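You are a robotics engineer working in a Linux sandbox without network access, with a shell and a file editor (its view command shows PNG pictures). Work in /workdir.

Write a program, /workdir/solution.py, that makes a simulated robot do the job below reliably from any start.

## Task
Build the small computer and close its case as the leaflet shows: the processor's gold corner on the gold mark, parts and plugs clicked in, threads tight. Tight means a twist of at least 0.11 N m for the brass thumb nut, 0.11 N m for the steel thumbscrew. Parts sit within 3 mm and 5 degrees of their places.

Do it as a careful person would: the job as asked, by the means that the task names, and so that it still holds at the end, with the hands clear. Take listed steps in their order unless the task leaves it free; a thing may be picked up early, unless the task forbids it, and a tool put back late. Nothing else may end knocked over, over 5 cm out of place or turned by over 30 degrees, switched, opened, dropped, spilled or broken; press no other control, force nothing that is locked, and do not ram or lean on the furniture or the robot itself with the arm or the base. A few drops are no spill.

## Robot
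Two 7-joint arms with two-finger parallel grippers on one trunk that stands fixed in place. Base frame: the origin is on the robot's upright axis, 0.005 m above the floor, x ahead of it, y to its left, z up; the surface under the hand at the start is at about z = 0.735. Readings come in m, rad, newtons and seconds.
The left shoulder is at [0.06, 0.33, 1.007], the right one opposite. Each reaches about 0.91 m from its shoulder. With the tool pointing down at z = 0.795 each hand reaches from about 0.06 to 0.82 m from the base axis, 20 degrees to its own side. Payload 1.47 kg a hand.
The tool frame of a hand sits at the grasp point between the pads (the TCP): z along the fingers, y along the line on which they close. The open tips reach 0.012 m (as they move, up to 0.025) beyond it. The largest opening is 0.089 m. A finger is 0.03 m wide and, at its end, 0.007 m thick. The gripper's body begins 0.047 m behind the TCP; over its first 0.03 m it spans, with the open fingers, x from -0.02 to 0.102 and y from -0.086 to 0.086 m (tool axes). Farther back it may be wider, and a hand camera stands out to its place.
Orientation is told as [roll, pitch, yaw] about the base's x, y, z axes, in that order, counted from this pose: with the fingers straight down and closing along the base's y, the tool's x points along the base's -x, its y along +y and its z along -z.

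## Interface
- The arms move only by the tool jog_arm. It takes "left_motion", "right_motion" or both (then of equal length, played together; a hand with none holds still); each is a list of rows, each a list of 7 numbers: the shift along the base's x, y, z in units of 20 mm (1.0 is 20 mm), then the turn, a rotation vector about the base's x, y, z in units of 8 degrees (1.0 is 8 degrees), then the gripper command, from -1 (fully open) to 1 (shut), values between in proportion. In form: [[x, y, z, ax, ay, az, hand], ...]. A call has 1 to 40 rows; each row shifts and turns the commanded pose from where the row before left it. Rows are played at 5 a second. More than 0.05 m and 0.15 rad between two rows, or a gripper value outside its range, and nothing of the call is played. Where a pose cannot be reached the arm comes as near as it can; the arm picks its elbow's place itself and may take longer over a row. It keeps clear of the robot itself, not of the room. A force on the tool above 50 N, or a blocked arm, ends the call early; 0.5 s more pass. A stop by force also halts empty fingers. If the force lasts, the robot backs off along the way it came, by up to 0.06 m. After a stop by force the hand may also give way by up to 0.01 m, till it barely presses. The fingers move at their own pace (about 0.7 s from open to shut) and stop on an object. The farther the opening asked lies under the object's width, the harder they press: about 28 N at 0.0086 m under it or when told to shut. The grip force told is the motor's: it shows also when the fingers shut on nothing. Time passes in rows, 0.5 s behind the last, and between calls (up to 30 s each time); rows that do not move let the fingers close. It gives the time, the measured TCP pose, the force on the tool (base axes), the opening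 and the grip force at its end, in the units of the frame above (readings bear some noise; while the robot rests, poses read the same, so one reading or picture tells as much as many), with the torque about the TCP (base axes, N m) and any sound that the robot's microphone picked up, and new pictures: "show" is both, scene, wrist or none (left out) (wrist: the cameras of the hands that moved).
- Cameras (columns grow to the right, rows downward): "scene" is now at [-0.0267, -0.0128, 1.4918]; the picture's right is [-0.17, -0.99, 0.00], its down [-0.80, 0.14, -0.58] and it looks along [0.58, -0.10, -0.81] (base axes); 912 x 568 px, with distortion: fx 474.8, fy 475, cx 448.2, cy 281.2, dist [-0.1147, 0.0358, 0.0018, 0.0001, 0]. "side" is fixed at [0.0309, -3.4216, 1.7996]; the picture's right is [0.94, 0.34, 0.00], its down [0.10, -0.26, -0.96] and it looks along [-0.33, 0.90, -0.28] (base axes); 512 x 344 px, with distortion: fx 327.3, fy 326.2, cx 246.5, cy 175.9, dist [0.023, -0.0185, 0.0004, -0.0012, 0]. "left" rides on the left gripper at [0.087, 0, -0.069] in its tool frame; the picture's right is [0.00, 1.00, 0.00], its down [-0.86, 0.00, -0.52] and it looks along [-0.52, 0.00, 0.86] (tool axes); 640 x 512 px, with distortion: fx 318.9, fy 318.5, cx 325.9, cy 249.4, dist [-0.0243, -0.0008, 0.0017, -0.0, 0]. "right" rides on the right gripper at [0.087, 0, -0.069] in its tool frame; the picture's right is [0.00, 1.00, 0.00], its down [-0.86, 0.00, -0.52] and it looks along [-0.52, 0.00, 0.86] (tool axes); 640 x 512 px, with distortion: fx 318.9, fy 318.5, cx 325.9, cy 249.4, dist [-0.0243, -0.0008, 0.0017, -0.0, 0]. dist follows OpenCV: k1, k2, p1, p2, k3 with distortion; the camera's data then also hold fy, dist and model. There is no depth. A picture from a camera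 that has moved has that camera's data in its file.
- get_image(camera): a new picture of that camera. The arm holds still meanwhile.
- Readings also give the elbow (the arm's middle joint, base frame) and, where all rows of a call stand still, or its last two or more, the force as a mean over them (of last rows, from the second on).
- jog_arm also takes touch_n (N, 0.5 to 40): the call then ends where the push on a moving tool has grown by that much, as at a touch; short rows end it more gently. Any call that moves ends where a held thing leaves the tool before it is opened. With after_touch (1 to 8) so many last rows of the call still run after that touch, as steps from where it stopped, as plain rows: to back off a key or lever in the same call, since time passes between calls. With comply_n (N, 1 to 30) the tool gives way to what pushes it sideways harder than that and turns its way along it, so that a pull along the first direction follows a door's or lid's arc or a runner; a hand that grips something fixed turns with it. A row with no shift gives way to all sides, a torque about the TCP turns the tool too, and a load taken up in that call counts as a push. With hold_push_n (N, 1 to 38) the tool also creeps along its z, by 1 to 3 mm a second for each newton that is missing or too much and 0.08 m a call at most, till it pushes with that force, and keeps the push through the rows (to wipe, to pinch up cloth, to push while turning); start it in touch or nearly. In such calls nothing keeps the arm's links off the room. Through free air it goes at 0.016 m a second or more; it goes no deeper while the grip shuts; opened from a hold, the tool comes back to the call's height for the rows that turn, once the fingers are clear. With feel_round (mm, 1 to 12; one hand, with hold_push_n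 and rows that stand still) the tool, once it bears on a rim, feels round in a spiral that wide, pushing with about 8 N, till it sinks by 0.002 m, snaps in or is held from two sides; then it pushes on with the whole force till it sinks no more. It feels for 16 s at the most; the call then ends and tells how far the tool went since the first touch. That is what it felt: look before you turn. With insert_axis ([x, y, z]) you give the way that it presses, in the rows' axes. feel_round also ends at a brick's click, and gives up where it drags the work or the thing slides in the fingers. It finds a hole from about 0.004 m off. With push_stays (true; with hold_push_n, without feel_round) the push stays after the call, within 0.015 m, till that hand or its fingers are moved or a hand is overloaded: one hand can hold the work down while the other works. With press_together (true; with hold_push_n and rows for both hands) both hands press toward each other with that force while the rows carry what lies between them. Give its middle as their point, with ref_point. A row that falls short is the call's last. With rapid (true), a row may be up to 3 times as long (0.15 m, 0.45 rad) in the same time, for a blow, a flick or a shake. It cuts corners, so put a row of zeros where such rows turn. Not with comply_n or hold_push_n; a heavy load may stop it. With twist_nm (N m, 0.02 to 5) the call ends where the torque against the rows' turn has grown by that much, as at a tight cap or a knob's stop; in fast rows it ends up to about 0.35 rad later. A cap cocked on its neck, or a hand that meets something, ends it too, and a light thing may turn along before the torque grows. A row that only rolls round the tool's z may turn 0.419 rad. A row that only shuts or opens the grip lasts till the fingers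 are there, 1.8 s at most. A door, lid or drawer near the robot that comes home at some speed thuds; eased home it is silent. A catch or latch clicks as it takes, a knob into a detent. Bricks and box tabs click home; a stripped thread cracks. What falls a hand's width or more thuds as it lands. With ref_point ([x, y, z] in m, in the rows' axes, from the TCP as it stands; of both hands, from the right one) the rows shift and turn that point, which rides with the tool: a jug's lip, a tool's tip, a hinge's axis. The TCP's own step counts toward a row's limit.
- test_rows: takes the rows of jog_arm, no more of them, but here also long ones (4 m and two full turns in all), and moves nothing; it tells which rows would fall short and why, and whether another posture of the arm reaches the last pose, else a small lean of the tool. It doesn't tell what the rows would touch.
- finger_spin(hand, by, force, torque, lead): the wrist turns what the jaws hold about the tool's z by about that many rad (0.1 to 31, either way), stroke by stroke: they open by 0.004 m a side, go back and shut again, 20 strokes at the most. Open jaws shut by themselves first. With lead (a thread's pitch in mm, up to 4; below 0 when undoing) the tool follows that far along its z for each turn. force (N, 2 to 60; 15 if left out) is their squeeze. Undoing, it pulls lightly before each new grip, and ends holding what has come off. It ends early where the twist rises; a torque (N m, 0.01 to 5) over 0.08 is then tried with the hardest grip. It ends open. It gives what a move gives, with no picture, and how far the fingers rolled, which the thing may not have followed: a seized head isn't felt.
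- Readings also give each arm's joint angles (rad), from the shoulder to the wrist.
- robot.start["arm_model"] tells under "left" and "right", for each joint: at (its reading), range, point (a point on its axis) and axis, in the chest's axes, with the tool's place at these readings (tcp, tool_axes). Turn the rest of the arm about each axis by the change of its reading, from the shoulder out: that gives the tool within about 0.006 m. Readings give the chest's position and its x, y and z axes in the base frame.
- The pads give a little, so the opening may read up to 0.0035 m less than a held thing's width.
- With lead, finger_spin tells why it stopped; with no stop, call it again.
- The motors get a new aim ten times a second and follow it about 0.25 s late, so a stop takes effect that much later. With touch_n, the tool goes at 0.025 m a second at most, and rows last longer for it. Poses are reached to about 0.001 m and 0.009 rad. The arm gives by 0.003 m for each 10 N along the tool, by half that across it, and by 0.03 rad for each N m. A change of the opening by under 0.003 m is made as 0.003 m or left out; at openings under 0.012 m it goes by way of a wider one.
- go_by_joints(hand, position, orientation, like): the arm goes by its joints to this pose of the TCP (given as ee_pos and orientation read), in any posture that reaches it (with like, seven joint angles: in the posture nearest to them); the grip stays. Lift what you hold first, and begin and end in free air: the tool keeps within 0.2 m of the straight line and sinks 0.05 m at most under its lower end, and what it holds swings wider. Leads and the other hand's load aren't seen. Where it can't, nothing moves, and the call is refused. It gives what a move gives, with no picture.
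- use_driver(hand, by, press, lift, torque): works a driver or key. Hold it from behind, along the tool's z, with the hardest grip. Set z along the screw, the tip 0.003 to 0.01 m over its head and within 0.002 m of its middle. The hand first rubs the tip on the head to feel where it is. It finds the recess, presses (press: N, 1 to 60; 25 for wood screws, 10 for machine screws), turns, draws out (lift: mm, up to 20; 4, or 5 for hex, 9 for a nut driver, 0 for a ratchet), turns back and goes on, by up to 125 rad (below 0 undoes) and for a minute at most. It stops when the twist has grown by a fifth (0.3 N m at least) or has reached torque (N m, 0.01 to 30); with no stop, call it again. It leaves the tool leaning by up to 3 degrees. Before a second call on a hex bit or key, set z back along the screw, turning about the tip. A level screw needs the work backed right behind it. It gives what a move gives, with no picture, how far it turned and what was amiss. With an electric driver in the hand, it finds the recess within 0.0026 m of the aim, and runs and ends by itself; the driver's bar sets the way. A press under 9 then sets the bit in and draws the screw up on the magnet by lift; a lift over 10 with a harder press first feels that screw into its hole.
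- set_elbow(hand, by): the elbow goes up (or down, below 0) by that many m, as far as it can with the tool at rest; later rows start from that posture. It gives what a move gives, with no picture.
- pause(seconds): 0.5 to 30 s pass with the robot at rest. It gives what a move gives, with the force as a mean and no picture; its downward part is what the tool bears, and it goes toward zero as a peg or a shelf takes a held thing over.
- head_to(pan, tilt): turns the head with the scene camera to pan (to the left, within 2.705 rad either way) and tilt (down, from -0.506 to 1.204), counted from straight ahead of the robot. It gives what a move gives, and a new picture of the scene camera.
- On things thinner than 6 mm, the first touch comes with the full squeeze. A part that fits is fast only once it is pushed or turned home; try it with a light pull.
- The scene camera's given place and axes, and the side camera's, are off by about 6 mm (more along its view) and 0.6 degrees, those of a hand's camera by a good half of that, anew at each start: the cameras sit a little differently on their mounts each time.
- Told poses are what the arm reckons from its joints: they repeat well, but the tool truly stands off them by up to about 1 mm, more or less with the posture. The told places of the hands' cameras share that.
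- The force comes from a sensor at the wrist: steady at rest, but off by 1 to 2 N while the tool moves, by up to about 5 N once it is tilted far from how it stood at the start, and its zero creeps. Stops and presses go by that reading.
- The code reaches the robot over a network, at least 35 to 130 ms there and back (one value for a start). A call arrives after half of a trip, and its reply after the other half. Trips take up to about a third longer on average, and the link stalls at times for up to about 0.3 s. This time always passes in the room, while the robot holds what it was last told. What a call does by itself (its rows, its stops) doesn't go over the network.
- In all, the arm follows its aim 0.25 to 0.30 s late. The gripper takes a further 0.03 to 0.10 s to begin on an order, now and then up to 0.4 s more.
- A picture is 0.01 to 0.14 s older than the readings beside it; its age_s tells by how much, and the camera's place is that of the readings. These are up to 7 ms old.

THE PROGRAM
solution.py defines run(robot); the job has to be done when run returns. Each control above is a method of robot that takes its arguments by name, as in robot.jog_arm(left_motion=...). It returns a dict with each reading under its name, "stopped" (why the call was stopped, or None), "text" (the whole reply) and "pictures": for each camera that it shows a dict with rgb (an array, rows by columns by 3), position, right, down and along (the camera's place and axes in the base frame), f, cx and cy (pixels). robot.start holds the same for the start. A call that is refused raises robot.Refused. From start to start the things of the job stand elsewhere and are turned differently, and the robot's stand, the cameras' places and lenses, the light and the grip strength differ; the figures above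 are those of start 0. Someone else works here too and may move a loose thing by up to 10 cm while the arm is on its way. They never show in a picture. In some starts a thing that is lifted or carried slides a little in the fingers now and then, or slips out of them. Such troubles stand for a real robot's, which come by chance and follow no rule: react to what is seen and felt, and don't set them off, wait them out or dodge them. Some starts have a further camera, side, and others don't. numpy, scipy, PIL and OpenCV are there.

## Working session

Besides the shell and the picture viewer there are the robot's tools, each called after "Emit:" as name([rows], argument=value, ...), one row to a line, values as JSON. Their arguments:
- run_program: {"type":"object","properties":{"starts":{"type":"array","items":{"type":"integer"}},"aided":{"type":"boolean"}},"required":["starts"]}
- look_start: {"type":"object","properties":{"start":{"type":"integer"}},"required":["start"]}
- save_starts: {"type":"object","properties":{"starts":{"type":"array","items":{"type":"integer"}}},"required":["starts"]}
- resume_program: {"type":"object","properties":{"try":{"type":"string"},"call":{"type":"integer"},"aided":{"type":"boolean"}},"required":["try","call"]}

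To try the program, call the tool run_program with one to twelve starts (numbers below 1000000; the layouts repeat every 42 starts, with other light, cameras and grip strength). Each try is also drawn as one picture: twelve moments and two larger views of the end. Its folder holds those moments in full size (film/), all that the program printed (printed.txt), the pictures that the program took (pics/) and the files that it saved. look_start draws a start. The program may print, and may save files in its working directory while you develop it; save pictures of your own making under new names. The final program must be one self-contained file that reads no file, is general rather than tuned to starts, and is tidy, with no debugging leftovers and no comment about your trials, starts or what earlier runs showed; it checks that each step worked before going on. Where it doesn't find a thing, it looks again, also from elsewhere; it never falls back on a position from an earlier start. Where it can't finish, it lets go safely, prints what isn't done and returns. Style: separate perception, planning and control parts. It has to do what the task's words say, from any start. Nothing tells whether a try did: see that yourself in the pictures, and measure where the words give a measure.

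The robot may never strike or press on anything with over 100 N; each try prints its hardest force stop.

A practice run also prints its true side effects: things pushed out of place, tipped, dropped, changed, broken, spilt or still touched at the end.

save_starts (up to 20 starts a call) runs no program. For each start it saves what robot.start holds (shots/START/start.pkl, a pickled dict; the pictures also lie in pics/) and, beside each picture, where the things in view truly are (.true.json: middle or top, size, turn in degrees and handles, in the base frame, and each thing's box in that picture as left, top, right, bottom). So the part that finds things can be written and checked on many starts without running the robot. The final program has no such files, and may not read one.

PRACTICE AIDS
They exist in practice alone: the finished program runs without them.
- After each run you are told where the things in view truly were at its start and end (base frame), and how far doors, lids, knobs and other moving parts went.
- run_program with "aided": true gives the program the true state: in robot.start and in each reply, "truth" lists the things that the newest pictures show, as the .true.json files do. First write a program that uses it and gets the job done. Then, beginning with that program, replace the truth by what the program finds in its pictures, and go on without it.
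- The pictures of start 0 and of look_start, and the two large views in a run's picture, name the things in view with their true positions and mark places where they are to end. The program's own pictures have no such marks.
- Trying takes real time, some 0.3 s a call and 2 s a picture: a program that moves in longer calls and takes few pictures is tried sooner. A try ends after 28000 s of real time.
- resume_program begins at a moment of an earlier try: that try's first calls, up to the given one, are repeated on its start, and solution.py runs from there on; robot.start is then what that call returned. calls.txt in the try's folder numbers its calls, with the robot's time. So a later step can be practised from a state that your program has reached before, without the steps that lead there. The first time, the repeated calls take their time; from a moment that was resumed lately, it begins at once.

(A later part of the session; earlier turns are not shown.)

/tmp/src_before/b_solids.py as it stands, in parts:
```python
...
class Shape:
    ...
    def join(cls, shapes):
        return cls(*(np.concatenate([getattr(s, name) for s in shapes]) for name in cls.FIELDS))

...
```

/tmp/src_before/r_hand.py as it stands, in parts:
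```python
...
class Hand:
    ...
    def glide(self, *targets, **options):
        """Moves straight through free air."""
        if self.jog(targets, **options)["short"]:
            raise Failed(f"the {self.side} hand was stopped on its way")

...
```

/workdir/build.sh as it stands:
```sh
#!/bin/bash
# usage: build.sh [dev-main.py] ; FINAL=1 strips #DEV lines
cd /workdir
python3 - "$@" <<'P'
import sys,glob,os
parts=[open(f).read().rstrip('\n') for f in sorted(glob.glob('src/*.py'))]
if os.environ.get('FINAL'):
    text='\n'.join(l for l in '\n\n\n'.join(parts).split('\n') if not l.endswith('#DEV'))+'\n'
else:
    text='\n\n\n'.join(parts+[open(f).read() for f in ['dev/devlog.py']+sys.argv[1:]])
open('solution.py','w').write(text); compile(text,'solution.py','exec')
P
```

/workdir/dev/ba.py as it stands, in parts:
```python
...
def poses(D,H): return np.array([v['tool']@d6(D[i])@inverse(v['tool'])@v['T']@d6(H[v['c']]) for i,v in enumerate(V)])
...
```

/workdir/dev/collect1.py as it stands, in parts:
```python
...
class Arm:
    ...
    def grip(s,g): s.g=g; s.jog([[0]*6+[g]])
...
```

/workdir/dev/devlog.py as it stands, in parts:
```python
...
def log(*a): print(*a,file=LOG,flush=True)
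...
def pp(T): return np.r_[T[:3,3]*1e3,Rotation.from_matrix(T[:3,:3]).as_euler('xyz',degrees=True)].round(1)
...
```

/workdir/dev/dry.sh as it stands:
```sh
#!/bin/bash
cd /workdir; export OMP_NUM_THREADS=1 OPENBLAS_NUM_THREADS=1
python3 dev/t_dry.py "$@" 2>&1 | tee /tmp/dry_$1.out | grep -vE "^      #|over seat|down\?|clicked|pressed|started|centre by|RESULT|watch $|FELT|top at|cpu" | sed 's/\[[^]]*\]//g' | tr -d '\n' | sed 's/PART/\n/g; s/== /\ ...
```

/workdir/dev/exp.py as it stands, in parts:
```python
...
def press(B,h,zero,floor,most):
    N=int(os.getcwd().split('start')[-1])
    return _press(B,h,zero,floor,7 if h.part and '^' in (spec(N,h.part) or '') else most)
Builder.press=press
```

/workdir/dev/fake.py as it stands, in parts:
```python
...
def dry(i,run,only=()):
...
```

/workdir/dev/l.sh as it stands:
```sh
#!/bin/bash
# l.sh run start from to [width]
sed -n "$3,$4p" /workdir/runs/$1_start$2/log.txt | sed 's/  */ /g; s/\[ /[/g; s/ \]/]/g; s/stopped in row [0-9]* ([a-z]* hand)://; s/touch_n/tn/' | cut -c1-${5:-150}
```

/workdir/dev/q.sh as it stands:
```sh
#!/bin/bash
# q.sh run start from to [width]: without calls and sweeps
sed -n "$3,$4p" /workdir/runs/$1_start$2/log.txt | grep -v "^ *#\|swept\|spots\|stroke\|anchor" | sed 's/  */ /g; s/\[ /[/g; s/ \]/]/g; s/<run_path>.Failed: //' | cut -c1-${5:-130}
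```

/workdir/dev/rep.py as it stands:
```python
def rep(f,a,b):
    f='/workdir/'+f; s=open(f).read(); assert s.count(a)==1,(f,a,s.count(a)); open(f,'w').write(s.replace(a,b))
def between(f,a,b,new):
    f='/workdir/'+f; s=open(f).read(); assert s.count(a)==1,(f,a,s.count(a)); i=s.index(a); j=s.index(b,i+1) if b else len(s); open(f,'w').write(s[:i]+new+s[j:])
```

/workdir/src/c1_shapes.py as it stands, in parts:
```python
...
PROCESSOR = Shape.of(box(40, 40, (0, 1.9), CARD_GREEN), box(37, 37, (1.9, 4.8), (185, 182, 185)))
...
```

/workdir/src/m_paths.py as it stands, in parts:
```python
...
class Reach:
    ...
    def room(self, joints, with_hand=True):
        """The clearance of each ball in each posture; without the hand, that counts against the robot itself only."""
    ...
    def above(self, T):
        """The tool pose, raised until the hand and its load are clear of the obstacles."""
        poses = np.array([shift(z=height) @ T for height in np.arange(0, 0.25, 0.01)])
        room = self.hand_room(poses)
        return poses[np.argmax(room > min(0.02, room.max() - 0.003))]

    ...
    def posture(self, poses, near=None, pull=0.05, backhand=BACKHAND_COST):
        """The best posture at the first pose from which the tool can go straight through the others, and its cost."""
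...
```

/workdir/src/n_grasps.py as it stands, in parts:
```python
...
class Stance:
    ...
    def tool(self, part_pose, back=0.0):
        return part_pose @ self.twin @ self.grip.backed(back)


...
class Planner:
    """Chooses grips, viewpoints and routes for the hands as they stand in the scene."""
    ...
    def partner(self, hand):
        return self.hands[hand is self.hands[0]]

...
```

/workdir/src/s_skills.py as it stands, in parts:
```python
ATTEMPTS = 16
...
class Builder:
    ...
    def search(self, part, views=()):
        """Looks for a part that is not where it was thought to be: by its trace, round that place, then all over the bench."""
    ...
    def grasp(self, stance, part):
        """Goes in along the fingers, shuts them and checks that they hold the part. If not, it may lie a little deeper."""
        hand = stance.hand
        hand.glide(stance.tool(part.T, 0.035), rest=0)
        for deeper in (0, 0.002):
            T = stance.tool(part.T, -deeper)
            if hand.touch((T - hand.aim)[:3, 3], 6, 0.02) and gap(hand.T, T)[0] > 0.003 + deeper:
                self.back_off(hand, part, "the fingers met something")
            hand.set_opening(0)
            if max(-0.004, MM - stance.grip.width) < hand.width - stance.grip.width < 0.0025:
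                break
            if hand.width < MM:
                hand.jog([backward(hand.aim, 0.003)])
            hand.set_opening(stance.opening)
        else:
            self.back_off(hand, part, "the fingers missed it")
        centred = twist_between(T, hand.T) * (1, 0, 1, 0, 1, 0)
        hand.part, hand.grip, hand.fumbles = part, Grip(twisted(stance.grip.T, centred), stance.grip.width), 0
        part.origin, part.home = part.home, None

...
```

```bash
cd /workdir && grep -c "no free way" runs/02[2578]_start*/log.txt | grep -v ":0"; cat > dev/t_plugs.py <<'E'
import glob,re,sys
for name in ('data plug','power plug'):
  print(name)
  for f in sorted(glob.glob('/workdir/runs/02[2-7]*/log.txt')):
    L=[re.sub(r'\s+',' ',l).replace('[ ','[') for l in open(f)]
    try: a=next(i for i,l in enumerate(L) if l.startswith('PART '+name))
    except StopIteration: continue
    out=[]
    for l in L[a+1:]:
        if l.startswith('PART') and name not in l: break
        m=re.search(r'pressed (\d+) .*over floor (\S+) (\w+)',l)
        if m: out.append('%s:%.1f%s'%(m.group(1),float(m.group(2))-2,'*'*(m.group(3)=='True')))
        m=re.search(r'FELT.*\[\S+ \S+ (\S+)',l)
        if m: out.append('|%s|'%m.group(1))
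        if 'FAILED' in l: out.append('X')
    print(' ',f.split('/')[-2].replace('_start',':'),' '.join(out)[:150])
E
python3 dev/t_plugs.py | awk 'NR<14 || NR>36' 
```

```text
runs/025_start66/log.txt:1
runs/027_start94/log.txt:1
runs/028_start88/log.txt:2
runs/028_start94/log.txt:2
data plug
  025:66 7:5.9 12:4.6 12:4.0 17:0.8* |0.79|
  025:67 X 7:4.3 12:3.9 17:3.3 22:2.9 7:2.7 12:2.7 17:2.6 22:2.5 7:2.6 12:2.5 17:2.4 22:2.3 |2.34| 7:4.0 12:4.1 17:4.1 22:4.0 27:3.9 32:2.8 37:2.6 42:1.0 42:0.
  025:68 7:5.0 12:3.2 12:1.4* |1.38|
  025:69 7:6.8 12:5.3 12:4.9 17:4.1 22:0.9* |0.87|
  025:71 7:6.3 12:4.7 12:4.5 17:3.7 22:0.3* |0.33|
  025:72 X X X X X 7:6.0 12:4.9 17:3.5 17:3.4 22:0.2* |0.22|
  025:73 7:6.0 12:4.7 12:4.0 17:2.4 17:0.3* |0.3|
  025:85 7:5.1 12:3.5 12:3.2 17:0.0* |-0.04|
  025:86 7:5.2 12:4.3 17:0.2* |0.07|
  025:87 7:5.8 12:4.6 12:4.1 17:1.2* |1.15|
  027:88 7:6.1 12:5.6 17:4.3 17:4.2 22:3.5 7:3.7 12:3.6 17:3.6 22:3.1 7:3.4 12:3.4 17:3.3 22:3.3 |3.3| 7:4.0 12:4.0 17:3.9 22:3.9 27:0.6*
  027:89 7:5.4 12:3.5 12:2.6 17:0.2* |0.2|
  027:90 7:6.7 12:5.8 17:5.5 22:4.0 22:4.0 7:4.5 12:4.5 17:4.5 22:4.3 |4.31| 7:4.1 12:4.0 17:4.0 22:3.8 27:3.4 32:-0.1*
  027:91 7:7.3 12:7.2 17:7.0 22:6.9 7:6.3 7:6.0 12:5.6 17:5.1 22:3.9 22:3.8 |3.77| 7:4.0 12:4.0 17:4.0 22:3.9 27:3.4 32:-0.3*
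  027:92 7:6.9 12:6.3 17:6.1 22:6.0 7:6.5 12:6.0 17:5.6 22:4.4 22:4.4 |4.43| 7:4.0 12:3.9 17:3.8 22:3.2 27:0.5*
  027:93 7:6.1 12:5.4 17:4.1 17:4.0 22:3.7 7:3.7 12:3.6 17:3.5 22:3.3 |3.42| 7:4.1 12:4.1 17:4.0 22:3.8 27:0.9*
  027:94 X 7:6.5 7:6.2 12:5.4 17:5.2 22:3.1 22:-0.1* |-0.01|
  027:95 7:6.0 7:6.0 12:6.0 17:5.8 22:4.8 7:5.7 12:4.7 17:4.3 22:3.1 |3.22| 7:4.0 12:4.0 17:3.9 22:3.7 27:3.3 32:0.9*
  027:96 7:6.9 7:6.8 12:6.8 17:6.6 22:5.9 7:5.7 12:5.1 17:4.7 22:4.4 |4.42| 7:4.0 12:4.0 17:4.0 22:3.3 27:2.5 32:1.9 37:-1.3*
  027:97 7:6.5 12:5.4 17:5.0 22:3.7 22:3.6 7:3.7 12:3.6 17:3.7 22:3.4 7:3.8 12:3.8 17:3.7 22:3.4 |3.75| 7:4.0 12:4.0 17:3.9 22:3.8 27:3.4 32:0.6*
  027:98 7:7.5 12:7.4 17:7.4 22:7.4 7:6.8 12:6.2 17:4.7 17:4.4 22:4.0 |4.13| 7:4.0 12:3.9 17:3.8 22:3.5 27:0.4*
  027:99 7:6.4 12:5.5 17:5.3 22:3.7 22:3.5 7:3.8 12:3.8 17:3.7 22:3.5 |3.54| 7:4.0 12:4.0 17:4.0 22:3.9 27:0.5*
```

```bash
cd /workdir && s=88; a=$(grep -n "PART power" runs/028_start$s/log.txt | head -1 | cut -d: -f1); dev/l.sh 028 $s $((a+8)) $((a+42)) 170 | grep -v orient
```

```text
 #86 t=138.8 R go_ p [689.3 -96.3 923.1] err [-0.4 0.3 -0.1] F [0.2 -0.2 -0.4] w 42.5 q [0.02 0.87 0.65 1.01 -0.5 1.4 -2.83]
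 #87 t=140.1 R jog p [690.1 -96.5 873.1] err [0.4 0. -0.1] F [-0.1 0.3 -0.3] w 42.5 
 follow power plug near 0.54 far 0.54 c 0.89 n 231 moved [1.96 0.65 0.11 -0.01 -0. -0.32]
 #89 t=141.2 R jog p [691.3 -96.2 853.1] err [-0.4 -0.1 -0.2] F [0.1 -0.2 -0.3] w 42.5 
 #90 t=143.9 R jog {'tn': 6} p [691.6 -96.3 818.2] err [-0.1 -0.2 -0.1] F [0.2 0. -0.1] w 42.5 
 #91 t=144.9 R jog p [691.7 -96.3 818.4] err [-0. -0.2 0.1] F [0.4 -0.1 0.1] w 30.1 
 #92 t=146.2 R jog {'tn': 14} p [691.5 -96. 828.] err [-0.2 0.1 -0.3] F [0.2 0.2 -1.5] w 30.1 
 follow power plug near 0.68 far 0.68 c 0.93 n 324 moved [0.58 0.73 -0.25 0.67 2.2 -0.5]
 hand over 0 cost 3.82 + 1.77 [646.8 -78.3 833.3 144.3 1.6 -167.4] [604.8 -55. 830.2 -125. 0. -165.7]
 #94 t=149.5 R jog {'tn': 8} p [647.4 -79.4 832.4] err [0.6 -1.1 -0.9] F [2.5 -2.1 -4.7] w 30.1 
 #95 t=151.4 L jog p [399.9 340. 1130.1] err [-0.1 0. 0.1] F [-0.5 0.1 0.1] w 28.5 
FAILED <run_path>.Failed: the left arm has no free way
 #96 t=152.7 R jog {'tn': 14} p [647.4 -79. 841.7] err [0.6 -0.7 -1.6] F [2.6 -1.9 -5.5] w 30.1 
 follow power plug near 0.58 far 0.58 c 0.92 n 318 moved [0.04 0.11 -0.36 0.21 0.67 -0.1]
 hand over 0 cost 4.82 + 3.78 [646.7 -78.2 832.9 144.1 2.1 -167.9] [604.8 -55. 830.2 -125. 0. -165.7]
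 #98 t=154.7 R jog {'tn': 8} p [647.3 -78.6 833.1] err [0.6 -0.4 0.2] F [2.4 -1.8 -3.5] w 30.1 
FAILED <run_path>.Failed: the left arm has no free way
 #99 t=156.0 R jog {'tn': 14} p [647.9 -78.8 841.6] err [1.2 -0.6 -1.3] F [2.4 -1.3 -5.] w 30.1 
 follow power plug near 0.57 far 0.57 c 0.92 n 312 moved [0.27 0.15 -0.24 0.16 0. -0.03]
 hand over 5 cost 6.10 + 4.54 [646.9 -78.2 832.6 144. 2.1 -167.9] [598.7 -56.6 830.2 123. -12.3 32.5]
 #101 t=158.0 R jog {'tn': 8} p [647.9 -78.8 833.] err [1. -0.6 0.4] F [2. -2. -3.2] w 30.1 
 #102 t=161.5 L go_ p [528. 4. 882.4] err [-0.3 0.5 -0.4] F [0.4 -2.9 -0.6] w 28.5 q [1.52 0.34 -0.96 2.28 2.36 0.56 -1.02]
 #103 t=162.7 L jog p [569.5 -45. 842.9] err [0.1 0.2 -0.4] F [0.3 -2.7 -0.6] w 28.5 
 follow power plug near 0.55 far 0.55 c 0.90 n 327 moved [0.57 -0.25 0.97 0.2 0.05 0.07]
 follow power plug near 0.68 far 0.70 c 0.48 n 100 moved [-0.27 -1.58 -0.76 -0.04 -0.35 2.75]
 #106 t=164.0 L jog p [570.3 -43.1 841.2] err [0.1 -0.2 0.2] F [0.4 -2.8 -0.4] w 28.5 
 #107 t=166.6 L jog {'tn': 6} p [600.4 -55.1 828.8] err [-0.2 0.4 -0.3] F [0.2 -2.7 -0.6] w 28.5 
 #108 t=168.3 L jog p [600.4 -55.2 828.9] err [-0.2 0.3 -0.2] F [0. -2.9 -0.2] w 11.2 
 #109 t=169.7 R jog p [647.2 -78.1 831.9] err [0.3 0.1 -0.7] F [0.1 -0.1 -0.4] w 40.9 
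 #110 t=171.2 R jog p [657.2 -142.2 921.3] err [-0.2 -0.1 -0.2] F [0.1 0.1 -0.5] w 40.9 
 seat cost 2.04 open 28.5 [592.2 -22.6 802.2 180. -21.8 14.4]
 #111 t=173.8 R go_ p [563.9 -308.6 1037.] err [0.2 -0.6 0.1] F [-0.3 0. -0.1] w 40.9 q [-0.46 0.28 0.59 1.51 -0.13 1.57 -1.66]
 #112 t=176.2 R go_ p [400. -429.9 1129.8] err [0. 0.1 -0.2] F [0.3 -0.1 -0.3] w 40.9 q [-0.34 -0.4 0.04 1.96 0.02 1.57 -0.3]
 #113 t=179.0 L jog {'tn': 8} p [593. -25. 821.] err [0.9 -2.4 1.4] F [0.8 -4.2 -1.9] w 10.9 
 #114 t=180.3 R jog p [399.9 -430.1 1129.6] err [-0.1 -0.1 -0.4] F [0. 0.1 -0.4] w 0.0 
```

```bash
cd /workdir && export OMP_NUM_THREADS=1; dev/dry.sh 88 94 plug 2>&1 | tail -12 | cut -c1-200; sed -n 80,138p src/m_paths.py; ls runs/028_start88 | grep "^v_" | head -12; grep -n "no free way" -B4 runs/025_start66/log.txt runs/027_start94/log.txt | cut -c1-200
```

```text
==start 88views 18
 data plug pick right 6 cost 6.80 width 15.7 open 19.9 hand over 3 cost 4.43 + 0.64 seat cost 0.64 open 17.1 
 power plug pick right 6 cost 7.89 width 29.3 open 42.0 hand over 0 cost 5.17 + 1.71 seat cost 1.40 open 16.8 
==start 94views 18
 data plug pick right 6 cost 6.84 width 15.7 open 19.9 hand over 3 cost 4.45 + 0.66 seat cost 0.64 open 17.1 
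 power plug pick right 6 cost 7.77 width 29.3 open 42.0 hand over 0 cost 5.22 + 1.58 FAILED Failed: the left arm has no free way hand over 0 cost 6.22 + 3.57 FAILED Failed: the left arm has no free wa

    def legs(self, start, end):
        """The straight way between two postures, cut into legs that are as direct as the robot demands."""
        tools, middle = self.kinematics.forward(np.linspace(start, end, 15))[0], (start + end) / 2
        tips = tools[:, :3, 3]
        if (tips[:, 2].min() > tips[[0, -1], 2].min() - 0.04 and gap(tools[7], halfway(tools[0], tools[-1]))[1] <= self.most_sway
                and np.linalg.norm(tips - np.linspace(tips[0], tips[-1], 15), axis=1).max() < 0.17):
            return [end]
        return self.legs(start, middle) + self.legs(middle, end)

    def stopovers(self, start, end):
        """Postures near the way between two others, with the tool raised or drawn in."""
        for arm_share, roll_share in ((0, 0), (1, 1), (0.5, 0.5), (0, 1), (1, 0), (0.5, 0), (0.5, 1)):
            joints = start + (end - start) * np.r_[[arm_share] * 6, roll_share]
            T = self.kinematics.forward(joints)[0][0]
            inward = unit((0.4, self.kinematics.shoulder[1] * 0.7, T[2, 3]) - T[:3, 3])
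            for offset in (*np.outer((0, 0.04, 0.08, 0.16), Z), -0.1 * T[:3, 2], 0.04 * Z + 0.14 * inward, 0.22 * Z + 0.12 * inward):
                options = self.kinematics.postures(shift(*offset) @ T)
                if len(options):
                    options = options[np.argsort(np.sum((options - joints) ** 2, 1))[:30]]
                    yield options[np.minimum(self.room(options).min(1), 0.04).argmax()]

    def scattered(self, start, end):
        """Easy, free postures scattered round the way between two others, most densely at its ends."""
        chance = np.random.default_rng(0)
        shares, spreads = chance.uniform(-0.5, 1.5, (2000, 1)).clip(0, 1), chance.uniform(0.1, 0.45, (2000, 1))
        joints = start + (end - start) * shares + spreads * chance.normal(size=(2000, 7))
        easy = self.strain(joints) < 0.4 + self.strain(np.array([start, end])).max()
        return joints[easy & (self.kinematics.margin(joints) > 0.08) & (self.room(joints).min(1) > 0.045)][:150]

    def route_among(self, nodes):
        """The quickest free way from the first of some postures to the second, or None. A load is kept low."""
        heights = self.kinematics.forward(nodes)[0][:, 2, 3]
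        times = 0.9 + cdist(nodes, nodes) + 300 * self.loaded * np.maximum(heights - heights[:2].max(), 0) ** 2
        for _ in range(8 * len(nodes)):
            length, before = dijkstra(times, indices=0, return_predecessors=True)
            if not np.isfinite(length[1]):
                break
            path = [1]
            while path[0]:
                path.insert(0, before[path[0]])
            blocked = next((leg for leg in zip(path, path[1:]) if not self.passable(*nodes[list(leg)])), None)
            if blocked is None:
                return [joints for leg in zip(path, path[1:]) for joints in self.legs(*nodes[list(leg)])]
            times[blocked] = np.inf
        return None

    def route(self, start, end, trail, roundabout=True):
        """Postures to pass through on the way from one to another, if any. The trail by which the arm came may lead out again."""
        if self.passable(start, end):
            return self.legs(start, end)
        nodes = np.array([start, end, *trail, *(joints for joints in self.stopovers(start, end) if self.room(joints).min() > 0.015)])
        return self.route_among(nodes) or roundabout and self.route_among(np.vstack([nodes, self.scattered(start, end)]))


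def tool_to_see(target, direction, distance, toward):
    """The tool pose that puts the camera at a distance from the target, on the `toward` side of the fingers."""
    sight = facing(-direction, toward, target + direction * distance)
    return sight @ turn(Z * np.pi / 2) @ turn(X * -8 * DEG) @ inverse(CAMERA_ON_TOOL)
v_005_right_data-plug.pkl
v_007_right_data-plug.pkl
v_009_right_data-plug.pkl
v_011_right_data-plug.pkl
v_015_right_data-plug.pkl
v_020_right_data-plug.pkl
v_025_right_data-plug.pkl
v_026_left_data-plug.pkl
v_038_left_data-plug.pkl
v_039_right_data-plug.pkl
v_071_left_data-plug.pkl
v_072_right_data-plug.pkl
runs/025_start66/log.txt-1304-      #1042 t=1790.9 L jog  p [ 400.4  340.  1130.1] err [ 0.4 -0.   0.1] F [ 0.8 -0.5 -0.2] w 0.0  
runs/025_start66/log.txt-1305-      #1043 t=1793.7 L go_  p [ 412.4  118.5 1086.5] err [ 0.3 -1.  -0.3] F [ 0.4 -0.7  0.1] w 0.0   q [ 0.7  -0.24  0.05  2.   -0.4   1.42  1.7 ]
runs/025_start66/log.txt-1306-      #1045 t=1795.0 L jog  p [ 412.5  118.9 1086.5] err [ 0.4 -0.6 -0.3] F [ 0.5 -0.5  0. ] w 24.8  
runs/025_start66/log.txt-1307-      #1046 t=1800.3 L go_  p [ 400.5  339.8 1130.4] err [ 0.5 -0.2  0.4] F [ 1.  -0.5 -0.2] w 24.8   q [ 0.   -0.44 -0.02  2.   -0.01  1.58 -0.02]
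runs/025_start66/log.txt:1308:FAILED <run_path>.Failed: the left arm has no free way
--
runs/027_start94/log.txt-1111-    follow power plug near 0.73 far 0.74 c 0.70 n 314 moved [-0.22  0.41  0.47  1.05  2.27 -0.65]
runs/027_start94/log.txt-1112-  hand over 0 cost 5.25 + 1.59 [ 629.4 -126.9  835.3  143.9    1.4 -169.8] [ 589.1 -101.7  831.7 -125.     0.  -168. ]
runs/027_start94/log.txt-1113-      #865 t=1527.5 R jog {'touch_n': 8} p [ 630.1 -128.1  834.5] err [ 0.7 -1.2 -0.8] F [ 1.9 -2.1 -4.5] w 30.0  
runs/027_start94/log.txt-1114-      #866 t=1529.4 L jog  p [ 400.5  340.  1129.9] err [ 0.5  0.  -0.1] F [1.2 0.  0. ] w 28.3  
runs/027_start94/log.txt:1115:FAILED <run_path>.Failed: the left arm has no free way
```

```bash
cd /workdir && export OMP_NUM_THREADS=1; cat dev/t_dry.py; cat > /tmp/t.py <<'E'
exec(open('/workdir/dev/lab.py').read())
exec(open('/workdir/dev/fake.py').read())
log=lambda *a:None
_r=Planner.route
def route(P,hand,poses):
    r=_r(P,hand,poses)
    if P.partner(hand).part:
        reach=P.reach(hand,hands_meet=True); ps=[reach.above(poses[0]),*poses]
        q,c=reach.posture(ps,hand.joints); print('route',bool(r),c,q,'giver',P.partner(hand).joints)
        if not r:
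            for T in ps: print('  ',pp(T),*reach.posture([T]))
            for a,b in zip(ps,ps[1:]): print('  pair',*reach.posture([a,b]))
            if q is not None: print(P.reach(hand).room(q)*1e3)
            raise SystemExit
    return r
Planner.route=route
dry(94,None,['plug'])
E
python3 /tmp/t.py 2>&1 | grep -v "^ *#" | cut -c1-200
```

```text
exec(open('/workdir/dev/lab.py').read()); exec(open('/workdir/dev/fake.py').read())
RUNS={int(r.split('start')[1].split('/')[0]):r.split('/')[1] for r in sorted(glob.glob('runs/*/found.pkl'))}
for i in [int(a) for a in sys.argv[1:] if a.isdigit()]: print('== start',i); dry(i,None,[a for a in sys.argv[1:] if not a.isdigit()])
route True 0.6552470917952699 [ 0.29  0.43  0.08  1.91  1.19  1.09 -0.39] giver [ 0.13  0.35 -0.    2.07  0.78  0.95 -2.19]
route True 0.09094191842874981 [-0.36 -0.39  0.05  1.96  0.02  1.58 -0.31] giver [ 0.34  0.66  0.22  1.75  1.22  0.9  -0.39]
route False inf [-0.12  0.36  0.64  2.06  1.34  0.53  2.64] giver [ 0.71  0.81 -0.79  1.56  1.19  1.38  2.48]
   [ 551.8  -23.   911.2 -125.     0.  -168. ] [-0.12  0.36  0.64  2.06  1.34  0.53  2.64] 0.1201485034650029
   [ 551.8  -23.   891.2 -125.     0.  -168. ] [0.09 0.37 0.41 2.05 1.45 0.58 2.56] 0.10454649938793456
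   [ 589.1 -101.9  831.7 -125.     0.  -168. ] [0.18 0.71 0.49 1.75 1.4  0.4  2.56] 0.3705167956258786
   [ 588.1  -82.4  828.6 -152.5    0.  -168. ] [ 0.51  0.64  0.12  1.69  0.53  0.53 -2.77] 0.014559956703987317
   [ 584.1  -67.7  803.7 -180.     0.  -168. ] [ 0.64  0.83  0.02  1.31 -0.01  1.01 -2.28] 0.031529903591188256
  pair [-0.12  0.36  0.64  2.06  1.34  0.53  2.64] 0.16399155539035778
  pair [0.09 0.37 0.41 2.05 1.45 0.58 2.56] 0.4717408764894479
  pair [-0.31  1.09  1.05  1.89 -0.02  0.03 -2.77] 1.0231953920801586
  pair [ 0.57  0.64  0.04  1.68  0.6   0.55 -2.81] 0.26105020530796336
[[202.61 178.96 132.72 157.96 131.69 223.26 188.67 215.45 171.81 150.53 104.61 209.34 239.31 283.06  47.99  47.79  85.29  58.93  42.13  27.8   70.82 114.77]]
```

```bash
cd /workdir && for d in runs/027_start*; do awk '/PART power plug/{p=1} /PART rear disk/{p=0} p' $d/log.txt | awk '/hand over/{h=$0} /L go_/{if(h&&!s){q=$0}} /  seat cost/{s=1} END{print substr(h,1,34), substr(q,index(q," q ")), substr(h,length(h)-8)}' | sed "s/^/${d##*start}/; s/  */ /g"; done; a=$(grep -n "DROP" runs/028_start92/log.txt | cut -d: -f1 | tr '\n' ' '); echo $a; dev/q.sh 028 92 1 200 130 | grep -v "orient\|follow\|settle" | head -40
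```

```text
88 hand over 5 cost 6.60 + 3.27 [ 6 q [ 1.46 0.19 -0.82 2.3 2.41 0.42 -1.15] .3 31.6]
89 hand over 5 cost 5.45 + 1.21 [ 6 q [ 0.78 0.44 -0.33 1.98 1.77 0.74 -0.89] 3 10.2]
90 hand over 0 cost 5.02 + 1.44 [ 5 q [-0.72 1.16 1.38 2.03 -0.3 0.56 -2.79] 168.7]
91 hand over 0 cost 5.19 + 1.41 [ 6 q [-0.76 0.94 1.33 2.2 -0.07 0.18 -2.75] -172.3]
92 hand over 5 cost 5.29 + 1.11 [ 6 q [ 0.87 0.5 -0.6 1.93 1.68 1.02 -0.85] .3 4.1]
93 hand over 5 cost 8.06 + 2.48 [ 5 q [ 0.46 0.43 0.17 2.4 -0.38 -0.7 1.37] 3 28.5]
94 hand over 0 cost 6.23 + 3.58 [ 6 q [-0.71 0.89 1.3 2.19 0.02 0.12 -2.74] -168. ]
95 hand over 0 cost 5.02 + 1.46 [ 5 q [-0.78 1.21 1.38 1.95 -0.35 0.62 -2.79] 172.3]
96 hand over 0 cost 5.02 + 1.45 [ 5 q [-0.74 1.22 1.38 1.93 -0.37 0.64 -2.79] 170.8]
97 hand over 5 cost 5.47 + 2.47 [ 5 q [-0.17 0.3 0.5 2.63 -0.63 -0.73 1.35] .3 30.7]
98 hand over 5 cost 5.39 + 1.21 [ 6 q [ 1.13 0.49 -0.69 2. 1.8 0.93 -0.84] 3 4. ]
99 hand over 0 cost 5.19 + 1.41 [ 6 q [-0.64 0.97 1.25 2.08 -0.07 0.18 -2.73] -170.3]
24 62
survey cpu 0.450630841
PART processor cpu 0
 pick right 1 cost 0.04 width 38.0 open 55.9 [488.9 135.2 781.5 180. -0. -13.6]
 seat cost 0.02 open 55.9 [648.7 42.2 787.8 180. 0.1 -14.1]
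DROP processor [489.3 134.2 843.3 -179.9 0.1 -13.7]
FAILED it slipped out of the fingers
 trace [([487, 134], 0.67)]
search tray (0.63 s0.57 c0.80 p0.00 n1009 [460. 17. 749.])
 at home processor s0.59 c0.78 p0.85 n601 [-1.3 -0.42 -0.1 -0.21 -0.24 -1.86]
search processor (1.05 s0.60 c0.80 p0.85 n593 [487. 135. 758.]) (0.23 s0.43 c0.04 p0.85 n330 [486. 136. 760.])
search processor (1.08 s0.61 c0.80 p0.85 n586 [486. 135. 759.]) (1.04 s0.59 c0.80 p0.85 n588 [486. 135. 759.]) (1.01 s0.57 c0.80 p
 pick right 1 cost 0.05 width 38.0 open 55.9 [486.4 135.4 781.4 179.8 -0.3 -15.1]
 seat cost 0.02 open 55.9 [648.6 42.2 787.3 180. -0. -14.1]
DROP processor [486.8 134.4 825.4 180. 0. -15.4]
FAILED it slipped out of the fingers
 trace [([484, 134], 0.6)]
search tray (0.56 s0.53 c0.75 p0.00 n1099 [460. 17. 749.])
 at home processor s0.63 c0.78 p0.82 n585 [-2.72 -1.83 -0.07 -0.42 0.52 -2.56]
search processor (1.09 s0.63 c0.80 p0.82 n585 [485. 134. 758.]) (0.23 s0.45 c0.03 p0.81 n320 [485. 135. 758.])
search processor (1.06 s0.63 c0.78 p0.82 n585 [485. 134. 759.]) (1.06 s0.63 c0.78 p0.80 n585 [485. 134. 758.]) (0.99 s0.60 c0.76 p
 pick right 1 cost 0.06 width 38.0 open 55.9 [485.2 134.3 781.5 179.5 0.5 -15.8]
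FAILED it slipped out of the fingers
 trace [([448, 98], 0.49), ([769, 242], 0.25), ([742, 176], 0.23)]
search tray (0.52 s0.49 c0.76 p0.00 n1274 [460. 17. 749.])
 at home processor s0.21 c0.65 p-0.12 n626 [3.73 3.5 -4.47 0. 1.06 -0.47]
search processor (0.83 s0.53 c0.72 p0.76 n593 [457. 96. 749.]) (0.09 s0.19 c0.02 p0.72 n285 [456. 93. 745.])
search processor (0.83 s0.54 c0.72 p0.76 n570 [457. 96. 749.]) (0.83 s0.52 c0.75 p0.75 n609 [457. 96. 749.]) (0.82 s0.53 c0.72 p0.
 pick right 1 cost 3.40 width 38.0 open 44.2 [451. 97.1 771.2 180. -16.8 -12.]
 seat cost 0.02 open 55.9 [648.7 42.2 787.3 180. -0.1 -14.1]
 watch 
 over seat [-0.16 -0.37 10.34 -0.25 0.15 -0.06]
 down? [-0.09 0.21 2.04 -0.13 0.15 -0.06]
 wiggled 0.6 [-0.41 0.04 2.04 -0.08 0.03 -0.01] [-0.05 0.03 0.]
 wiggled 1.2 [-0.4 -0.03 2.14 0.04 -0.14 -0.01] [-0.02 0.05 -0.01]
 FELT processor [-0.43 -0.03 2.14 0.04 -0.08 -0.01]
 RESULT processor [-0.19 -0.13 0.12 -0.12 -0.34 -0.08]
END cpu 35.094445296
```

```bash
cd /workdir && a=$(grep -n "pick right 1 cost 0.06" runs/028_start92/log.txt | cut -d: -f1); dev/l.sh 028 92 $a $((a+16)) 130; for s in 91 95 90 93 94 96 97; do echo == $s; awk '/PART data/{exit} 1' runs/028_start$s/log.txt | grep "pick\|hand over\|FAILED\|RESULT\|set aside\|FELT\|DROP" | sed 's/  */ /g; s/<run_path>.Failed: //' | awk '{if($1=="FELT"||$1=="RESULT"){printf "%s ",$0} else if($1=="FAILED"){printf "F(%s %s %s) ",$2,$3,$4} else printf "%s %s %s; ",$1,$2,$3}' | cut -c1-700; echo; done
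```

```text
 pick right 1 cost 0.06 width 38.0 open 55.9 [485.2 134.3 781.5 179.5 0.5 -15.8]
 #72 t=125.3 R jog p [400.4 -430.2 1129.5] err [0.4 -0.2 -0.5] F [-0.2 0. 0.1] w 56.0 
 #73 t=127.3 L go_ p [399.6 340.2 1129.4] err [-0.4 0.2 -0.6] F [0.3 -0.3 -0.7] w 0.0 q [0. -0.44 -0.02 2. -0.01 1.58 -0.02]
 #74 t=130.6 R go_ p [485.9 133.7 836.3] err [0.1 -0.9 -0.2] F [-0.1 0.2 0.5] w 56.0 q [0.85 0.68 -0.03 1.46 0.02 1.02 1.09]
 follow tray near 0.33 far 0.43 c 0.65 n 385 moved [0.05 -0.18 0. -0. -0. -0.27]
 follow processor near 0.62 far 0.62 c 0.69 n 261 moved [-3.21 -0.84 0.1 0.01 0.01 -2.54]
 orient processor [1.65 0. 0. 0.] [17.36 0. 0. 0.]
 #76 t=132.8 R jog p [485.5 134.4 817.5] err [0. 0.2 0.9] F [-0.2 -0.1 0.] w 56.0 
 #77 t=135.6 R jog {'tn': 6} p [485.6 135.3 781.9] err [0.1 1.1 0.3] F [-0.1 0.1 0.2] w 56.0 
 #78 t=136.7 R jog p [485.6 135.2 782.] err [0.1 1. 0.4] F [0.3 0.2 0.9] w 37.8 
 #79 t=138.5 R jog {'tn': 14} p [485.6 134.8 812.7] err [0.1 0.6 1.1] F [0. 0.1 0.] w 0.0  the held thing left the tool 
FAILED <run_path>.Failed: it slipped out of the fingers
 #80 t=139.5 R jog p [484.9 134.7 841.5] err [-0.7 -0.1 -1.2] F [-0.3 -0.3 0.2] w 0.0 {'heard': 'thud'}
 #81 t=141.8 R go_ p [444.3 -162.4 1093.1] err [0.3 -0.2 0.6] F [0.1 -0.2 0.1] w 0.0 q [0.42 -0.48 0.06 2.27 -0.19 1. 0.56]
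 #83 t=144.5 R go_ p [579.4 -15.3 1092.6] err [-0.3 -0.7 0.1] F [-0.3 -0.2 0.2] w 0.0 q [0.46 0.18 0.18 1.59 -0.31 1.06 0.74]
 #85 t=146.3 R go_ p [578.8 137.9 1092.5] err [-0.4 -0.8 -0.4] F [-0.3 0.1 0.4] w 0.0 q [0.85 0.65 -0.04 0.88 -0.27 1.34 0.85]
 #87 t=148.6 R go_ p [319.2 127.2 1249.1] err [-1.5 -0.6 -0.4] F [-0.7 0. 0.4] w 0.0 q [0.79 -0.26 0.39 1.81 -0.52 0.99 0.32]
== 91
pick right 1;  FELT processor [-0.37 0.13 1.49 0.08 0.51 0.63]  RESULT processor [-0.17 0.13 0.23 -0.01 -0.24 0.38] 

== 95
pick right 1;  FELT processor [-0.42 -0.29 1.93 0.05 -0.15 -0.16]  RESULT processor [-0.25 0.36 -0.04 -0.15 -0.56 -0.14] 

== 90
pick right 0; DROP processor [366.6; F(it slipped out) pick right 1; DROP processor [365.9; F(it slipped out) pick right 0;  FELT processor [-0.21 -0.26 2.58 -0.31 0.37 -0.03]  RESULT processor [-0.48 0.11 0.08 0.18 -0.87 0.39] 

== 93
pick right 1; DROP processor [334.2; F(it slipped out) pick left 3; DROP processor [433.6; F(it slipped out) F(the fingers have) pick left 14; F(the fingers met) pick right 14; F(the fingers met) F(the fingers have) pick left 3; DROP processor [; F(it slipped out) pick right 5;  FELT processor [-0.93 -0.06 0.58 0.07 0.3 0.24]  RESULT processor [-0.46 -0.14 0.12 -0.62 0.4 0.14] 

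== 94
pick right 1; DROP processor [; F(it slipped out) pick right 14; F(the fingers missed) pick left 14; F(the fingers missed) pick right 14; F(the fingers missed) pick left 14; F(the fingers missed) pick right 14; F(the fingers missed) pick left 14; F(the fingers missed) pick right 14; F(the fingers missed) pick left 2; DROP processor [; F(it slipped out) pick left 3; DROP processor [; F(it slipped out) pick left 14; F(the fingers missed) pick right 11;  FELT processor [-0.42 -0.45 1.89 0.2 -0.2 -0.38]  RESULT processor [-0.43 -0.26 0.23 0.42 0.25 -0.03] 

== 96
pick right 1; DROP processor [; F(it slipped out) pick right 1; DROP processor [394.9; F(it slipped out) pick right 0; DROP processor [433.8; F(it slipped out) pick left 14; hand over 2; set aside [; pick left 3;  FELT processor [-0.67 0.05 0.47 0.03 -0.4 -0.01]  RESULT processor [-0.36 -0.12 0.34 -0.15 -0.26 -0.53] 

== 97
pick right 1; DROP processor [; F(it slipped out) pick right 0; DROP processor [370.4; F(it slipped out) pick right 1;  FELT processor [-0.9 -0.91 2.77 0.02 0.35 -0.07]  RESULT processor [ 0.08 0.31 0.21 -0.06 -0.16 -0.03] 
```

```bash
cd /workdir && a=$(grep -n "DROP" runs/028_start94/log.txt | head -1 | cut -d: -f1); dev/q.sh 028 94 $a $((a+75)) 170; b=$(grep -n "pick right 14" runs/028_start94/log.txt | head -1 | cut -d: -f1);  dev/l.sh 028 94 $b $((b+17)) 130; ls runs/028_start94 | grep "^f_" | head -8
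```

```text
DROP processor [357.5 54.5 840. -179.9 -0.1 12.]
FAILED it slipped out of the fingers
 trace [([347, 102], 0.63)]
search tray (0.49 s0.49 c0.70 p0.00 n1163 [383. -64. 756.])
 at home processor s0.25 c0.36 p-0.31 n619 [-3.45 -2.78 -1.68 -0.35 -0.22 -0.78]
search processor (1.10 s0.60 c0.87 p0.81 n496 [349. 101. 750.]) (0.19 s0.38 c0.02 p0.81 n332 [351. 100. 750.])
search processor (1.04 s0.56 c0.87 p0.84 n591 [349. 101. 752.]) (1.03 s0.55 c0.88 p0.83 n626 [349. 101. 752.]) (0.19 s0.37 c0.02 p0.83 n341 [349. 100. 752.])
 settle processor 0.60 0.60 [0. 0.01 0.03 0. 0. 0.01] [0.03 -0.13 1.65 -2.65 -1.41 0.03]
 orient processor [5.15 0. 0. 0.] [5.15 0. 0. 0.]
 pick right 14 cost 3.45 width 37.0 open 54.9 [345.9 112.5 774.2 180. 0. 102.4]
 follow processor near 0.50 far 0.50 c 0.79 n 231 moved [-0.63 -0.53 0.24 -0. 0.01 -1.43]
 orient processor [4.65 0. 0. 0.] [9.8 0. 0. 0.]
FAILED the fingers missed it
 trace [([347, 102], 0.62)]
search processor (1.03 s0.66 c0.86 p0.82 n495 [349. 101. 750.]) (0.16 s0.39 c0.02 p0.75 n333 [352. 100. 750.])
search processor (0.99 s0.62 c0.90 p0.80 n585 [349. 101. 751.]) (0.96 s0.62 c0.86 p0.83 n626 [349. 101. 751.]) (0.93 s0.60 c0.86 p0.81 n614 [349. 101. 751.])
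 settle processor 0.66 0.62 [-0. 0. 0.01 0. 0. 0.02] [-0.05 -0.14 0.93 -2.72 0.17 -0.1]
 orient processor [5.2 0. 0. 0.] [15. 0. 0. 0.]
 pick left 14 cost 3.52 width 37.0 open 54.9 [346.3 112.6 774.2 180. 0. 102.3]
 follow processor near 0.48 far 0.48 c 0.85 n 231 moved [-0. -0.54 0.18 -0. 0. -1.51]
 orient processor [5.13 0. 0. 0.] [20.13 0. 0. 0.]
 pick right 14 cost 3.45 width 37.0 open 54.9 [345.9 112.5 774.2 180. 0. 102.4]
 #43 t=68.7 R jog p [399.9 -430.8 1130.2] err [-0.1 -0.8 0.2] F [-0.2 0.4 -0.1] w 55.2 
 #44 t=71.0 L go_ p [578.3 73.1 1222.7] err [0.1 0.3 -0.3] F [1.1 -2.1 -1.9] w 0.0 q [0.52 -0.25 -0.09 2.08 1.36 0.38 -1.01]
 #45 t=73.5 L go_ p [399.8 340.3 1129.9] err [-0.2 0.3 -0.1] F [0. -0.4 -0.6] w 0.0 q [-0.11 -0.44 0.05 2. 0.02 1.58 -0.06]
 #46 t=76.2 R go_ p [347.1 111.5 839.] err [1.2 -1. -0.2] F [-0.1 0.3 0.] w 55.2 q [0.77 0.35 0.24 1.98 -0.11 0.81 -0.71]
 #47 t=78.0 R jog p [346.7 112.5 829.2] err [0.8 -0. 0.] F [-0.3 0.4 -0.1] w 55.2 
 follow processor near 0.50 far 0.50 c 0.79 n 231 moved [-0.63 -0.53 0.24 -0. 0.01 -1.43]
 orient processor [4.65 0. 0. 0.] [9.8 0. 0. 0.]
 #49 t=79.1 R jog p [345.9 112.1 809.3] err [0.3 0. -0.1] F [-0.1 0.5 0.3] w 55.2 
 #50 t=81.7 R jog {'tn': 6} p [345.9 112.4 774.1] err [0.3 0.3 -0.3] F [-0.1 0.3 0.1] w 55.2 
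 #51 t=83.4 R jog p [345.8 112.4 774.2] err [0.2 0.3 -0.2] F [-0.1 0.3 0.2] w 39.6 
 #52 t=84.4 R jog p [345.8 112.4 774.2] err [0.2 0.3 -0.2] F [-0.1 0.3 0.2] w 55.2 
 #53 t=85.5 R jog {'tn': 6} p [346.1 112.2 772.4] err [0.5 0.1 -0.] F [-0.2 0.1 0.] w 55.2 
 #54 t=87.2 R jog p [346. 112.2 772.5] err [0.4 0.1 0.1] F [0. 0.1 0.] w 40.0 
 #55 t=88.2 R jog p [346. 112.2 772.5] err [0.4 0.1 0.1] F [0. 0.2 0.1] w 55.2 
 #56 t=91.2 R jog {'tn': 7} p [345.9 112.3 827.5] err [0.3 0.2 0.1] F [-0.2 0.2 -0.1] w 55.2 
FAILED <run_path>.Failed: the fingers missed it
 #57 t=92.0 R jog p [345.5 111.7 837.4] err [-0.1 -0.4 -0.] F [0. 0.2 0.] w 55.2 
f_016_processor.pkl
f_016_processor_holder.pkl
f_048_processor.pkl
f_080_processor.pkl
f_114_processor.pkl
f_146_processor.pkl
f_180_processor.pkl
f_212_processor.pkl
```

```bash
cd /workdir && a=$(grep -n "DROP" runs/028_start93/log.txt | sed -n 2p | cut -d: -f1); dev/q.sh 028 93 $a $((a+175)) 150 | grep -v "orient\|trace\|settle" | head -40;  ls runs/028_start93 | grep "^f_" | tr '\n' ' '
```

```text
DROP processor [433.6 -17.4 871.8 176.3 8.1 -91.4]
FAILED it slipped out of the fingers
search processor (1.25 s0.62 c0.94 p0.89 n555 [432. -18. 754.]) (0.34 s0.65 c0.03 p0.82 n312 [429. -18. 750.])
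search processor (1.29 s0.64 c0.95 p0.89 n576 [432. -19. 755.]) (1.27 s0.64 c0.92 p0.89 n572 [432. -19. 755.]) (1.26 s0.64 c0.91 p0.89 n570 [432. -19.
 nudge right [431.6 -18.5 781.3 180. 0. -65.3] [8.37 -18.16 0.]
FAILED the fingers have no room to take the processor
search processor (1.29 s0.65 c0.93 p0.89 n585 [438. -33. 749.]) (0.32 s0.62 c0.02 p0.87 n368 [439. -34. 754.])
search processor (1.33 s0.66 c0.95 p0.88 n550 [438. -33. 749.]) (1.30 s0.65 c0.93 p0.87 n590 [438. -33. 749.]) (1.29 s0.65 c0.93 p0.89 n587 [438. -33.
 pick left 14 cost 16.12 width 40.0 open 44.2 [464.1 -31.3 770.5 -179.3 0. 4.]
 follow processor near 0.63 far 0.64 c 0.69 n 226 moved [-0.95 -0.48 -0.58 -0.21 -0.91 -0.08]
FAILED the fingers met something
search processor (1.09 s0.65 c0.92 p0.89 n585 [438. -33. 749.]) (0.34 s0.64 c0.02 p0.88 n351 [439. -31. 754.])
search processor (1.12 s0.66 c0.94 p0.88 n585 [438. -33. 749.]) (1.10 s0.65 c0.92 p0.89 n586 [438. -33. 749.]) (1.09 s0.65 c0.92 p0.89 n586 [438. -33.
 pick right 14 cost 16.11 width 40.0 open 44.2 [464.3 -31.1 770.4 -179.6 0. 3.9]
 follow processor near 0.63 far 0.62 c 0.72 n 234 moved [-1.32 -0.21 -0.54 0.11 -0.86 -0.05]
FAILED the fingers met something
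search processor (0.91 s0.64 c0.91 p0.88 n595 [438. -33. 748.]) (0.31 s0.59 c0.02 p0.87 n339 [439. -34. 754.])
search processor (0.94 s0.64 c0.95 p0.88 n595 [438. -33. 749.]) (0.93 s0.65 c0.93 p0.88 n585 [438. -33. 749.]) (0.91 s0.65 c0.91 p0.88 n587 [438. -33.
 nudge left [438.3 -32.8 775.2 180. 0. -18.7] [18.94 -6.42 0.]
FAILED the fingers have no room to take the processor
search processor (1.38 s0.72 c0.89 p0.89 n618 [453. -40. 749.]) (0.30 s0.58 c0.02 p0.89 n344 [453. -38. 753.])
search processor (1.47 s0.73 c0.94 p0.89 n640 [452. -40. 749.]) (1.44 s0.73 c0.91 p0.89 n639 [452. -40. 749.]) (1.42 s0.72 c0.91 p0.89 n619 [452. -40.
 pick left 3 cost 4.80 width 38.0 open 46.8 [452.5 -40. 771.6 -179.9 0.6 -80.9]
 follow processor near 0.69 far 0.73 c 0.89 n 244 moved [-0.16 -0.72 0.27 -1.02 -0.16 0.03]
 seat cost 1.18 open 50.7 [517.1 -7.8 777.4 180. 0.1 -79.6]
DROP processor [478. -29. 837.8 -179.9 -0.3 -80.4]
FAILED it slipped out of the fingers
search processor (1.36 s0.68 c0.93 p0.89 n621 [493. -59. 756.]) (0.32 s0.60 c0.03 p0.89 n363 [493. -58. 755.])
search processor (1.39 s0.68 c0.96 p0.89 n613 [492. -59. 756.]) (1.38 s0.68 c0.95 p0.89 n633 [492. -59. 756.]) (1.38 s0.68 c0.95 p0.89 n636 [492. -59.
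 pick right 5 cost 10.13 width 38.0 open 42.2 [490.9 -52.4 781.6 -179.5 -40.4 -77.7]
 follow processor near 0.72 far 0.73 c 0.95 n 264 moved [-0.34 -0.25 -0.06 -0.03 -0.05 0.24]
 seat cost 1.07 open 55.9 [520.2 -7.4 780.3 -180. -19.9 10.4]
 watch 
 follow processor near 0.58 far 0.59 c 0.69 n 381 moved [-0.71 0.01 1.13 -0.39 -2.62 -0.26]
 over seat [-1.41 -0.27 10. -0.35 2.43 -0.1]
f_015_processor.pkl f_015_processor_holder.pkl f_043_processor.pkl f_093_processor.pkl f_115_processor.pkl f_162_processor.pkl f_190_processor.pkl f_201_processor.pkl f_209_processor.pkl 
```

```bash
cd /workdir && cat > /tmp/e4.py <<'E'
exec(open('/workdir/dev/rep.py').read())
rep('src/s_skills.py','''        hand = stance.hand
        hand.glide(stance.tool(part.T, 0.035), rest=0)''','''        hand, excess = stance.hand, 0.0036 if part.shape is PROCESSOR else 0.002  # its board stands out round its lid
        hand.glide(stance.tool(part.T, 0.035), rest=0)''')
rep('src/s_skills.py','stance.grip.width < 0.0025:','stance.grip.width < excess:')
rep('dev/exp.py',"7 if h.part and '^' in","7 if h.part and most>22 and '^' in")
s=open('/workdir/dev/exp.py').read().split('\n')
s[0]="ONLY={91:'data_plug power_plug^',95:'data_plug power_plug^',88:'data_plug power_plug^',90:'data_plug power_plug^',94:'proc!',96:'memory data_plug power_plug^'}; ATTEMPTS=6; SKIP=True; SEED=3"
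open('/workdir/dev/exp.py','w').write('\n'.join(s))
E
python3 /tmp/e4.py && ./build.sh dev/exp.py && echo ok
```

```text
ok
```

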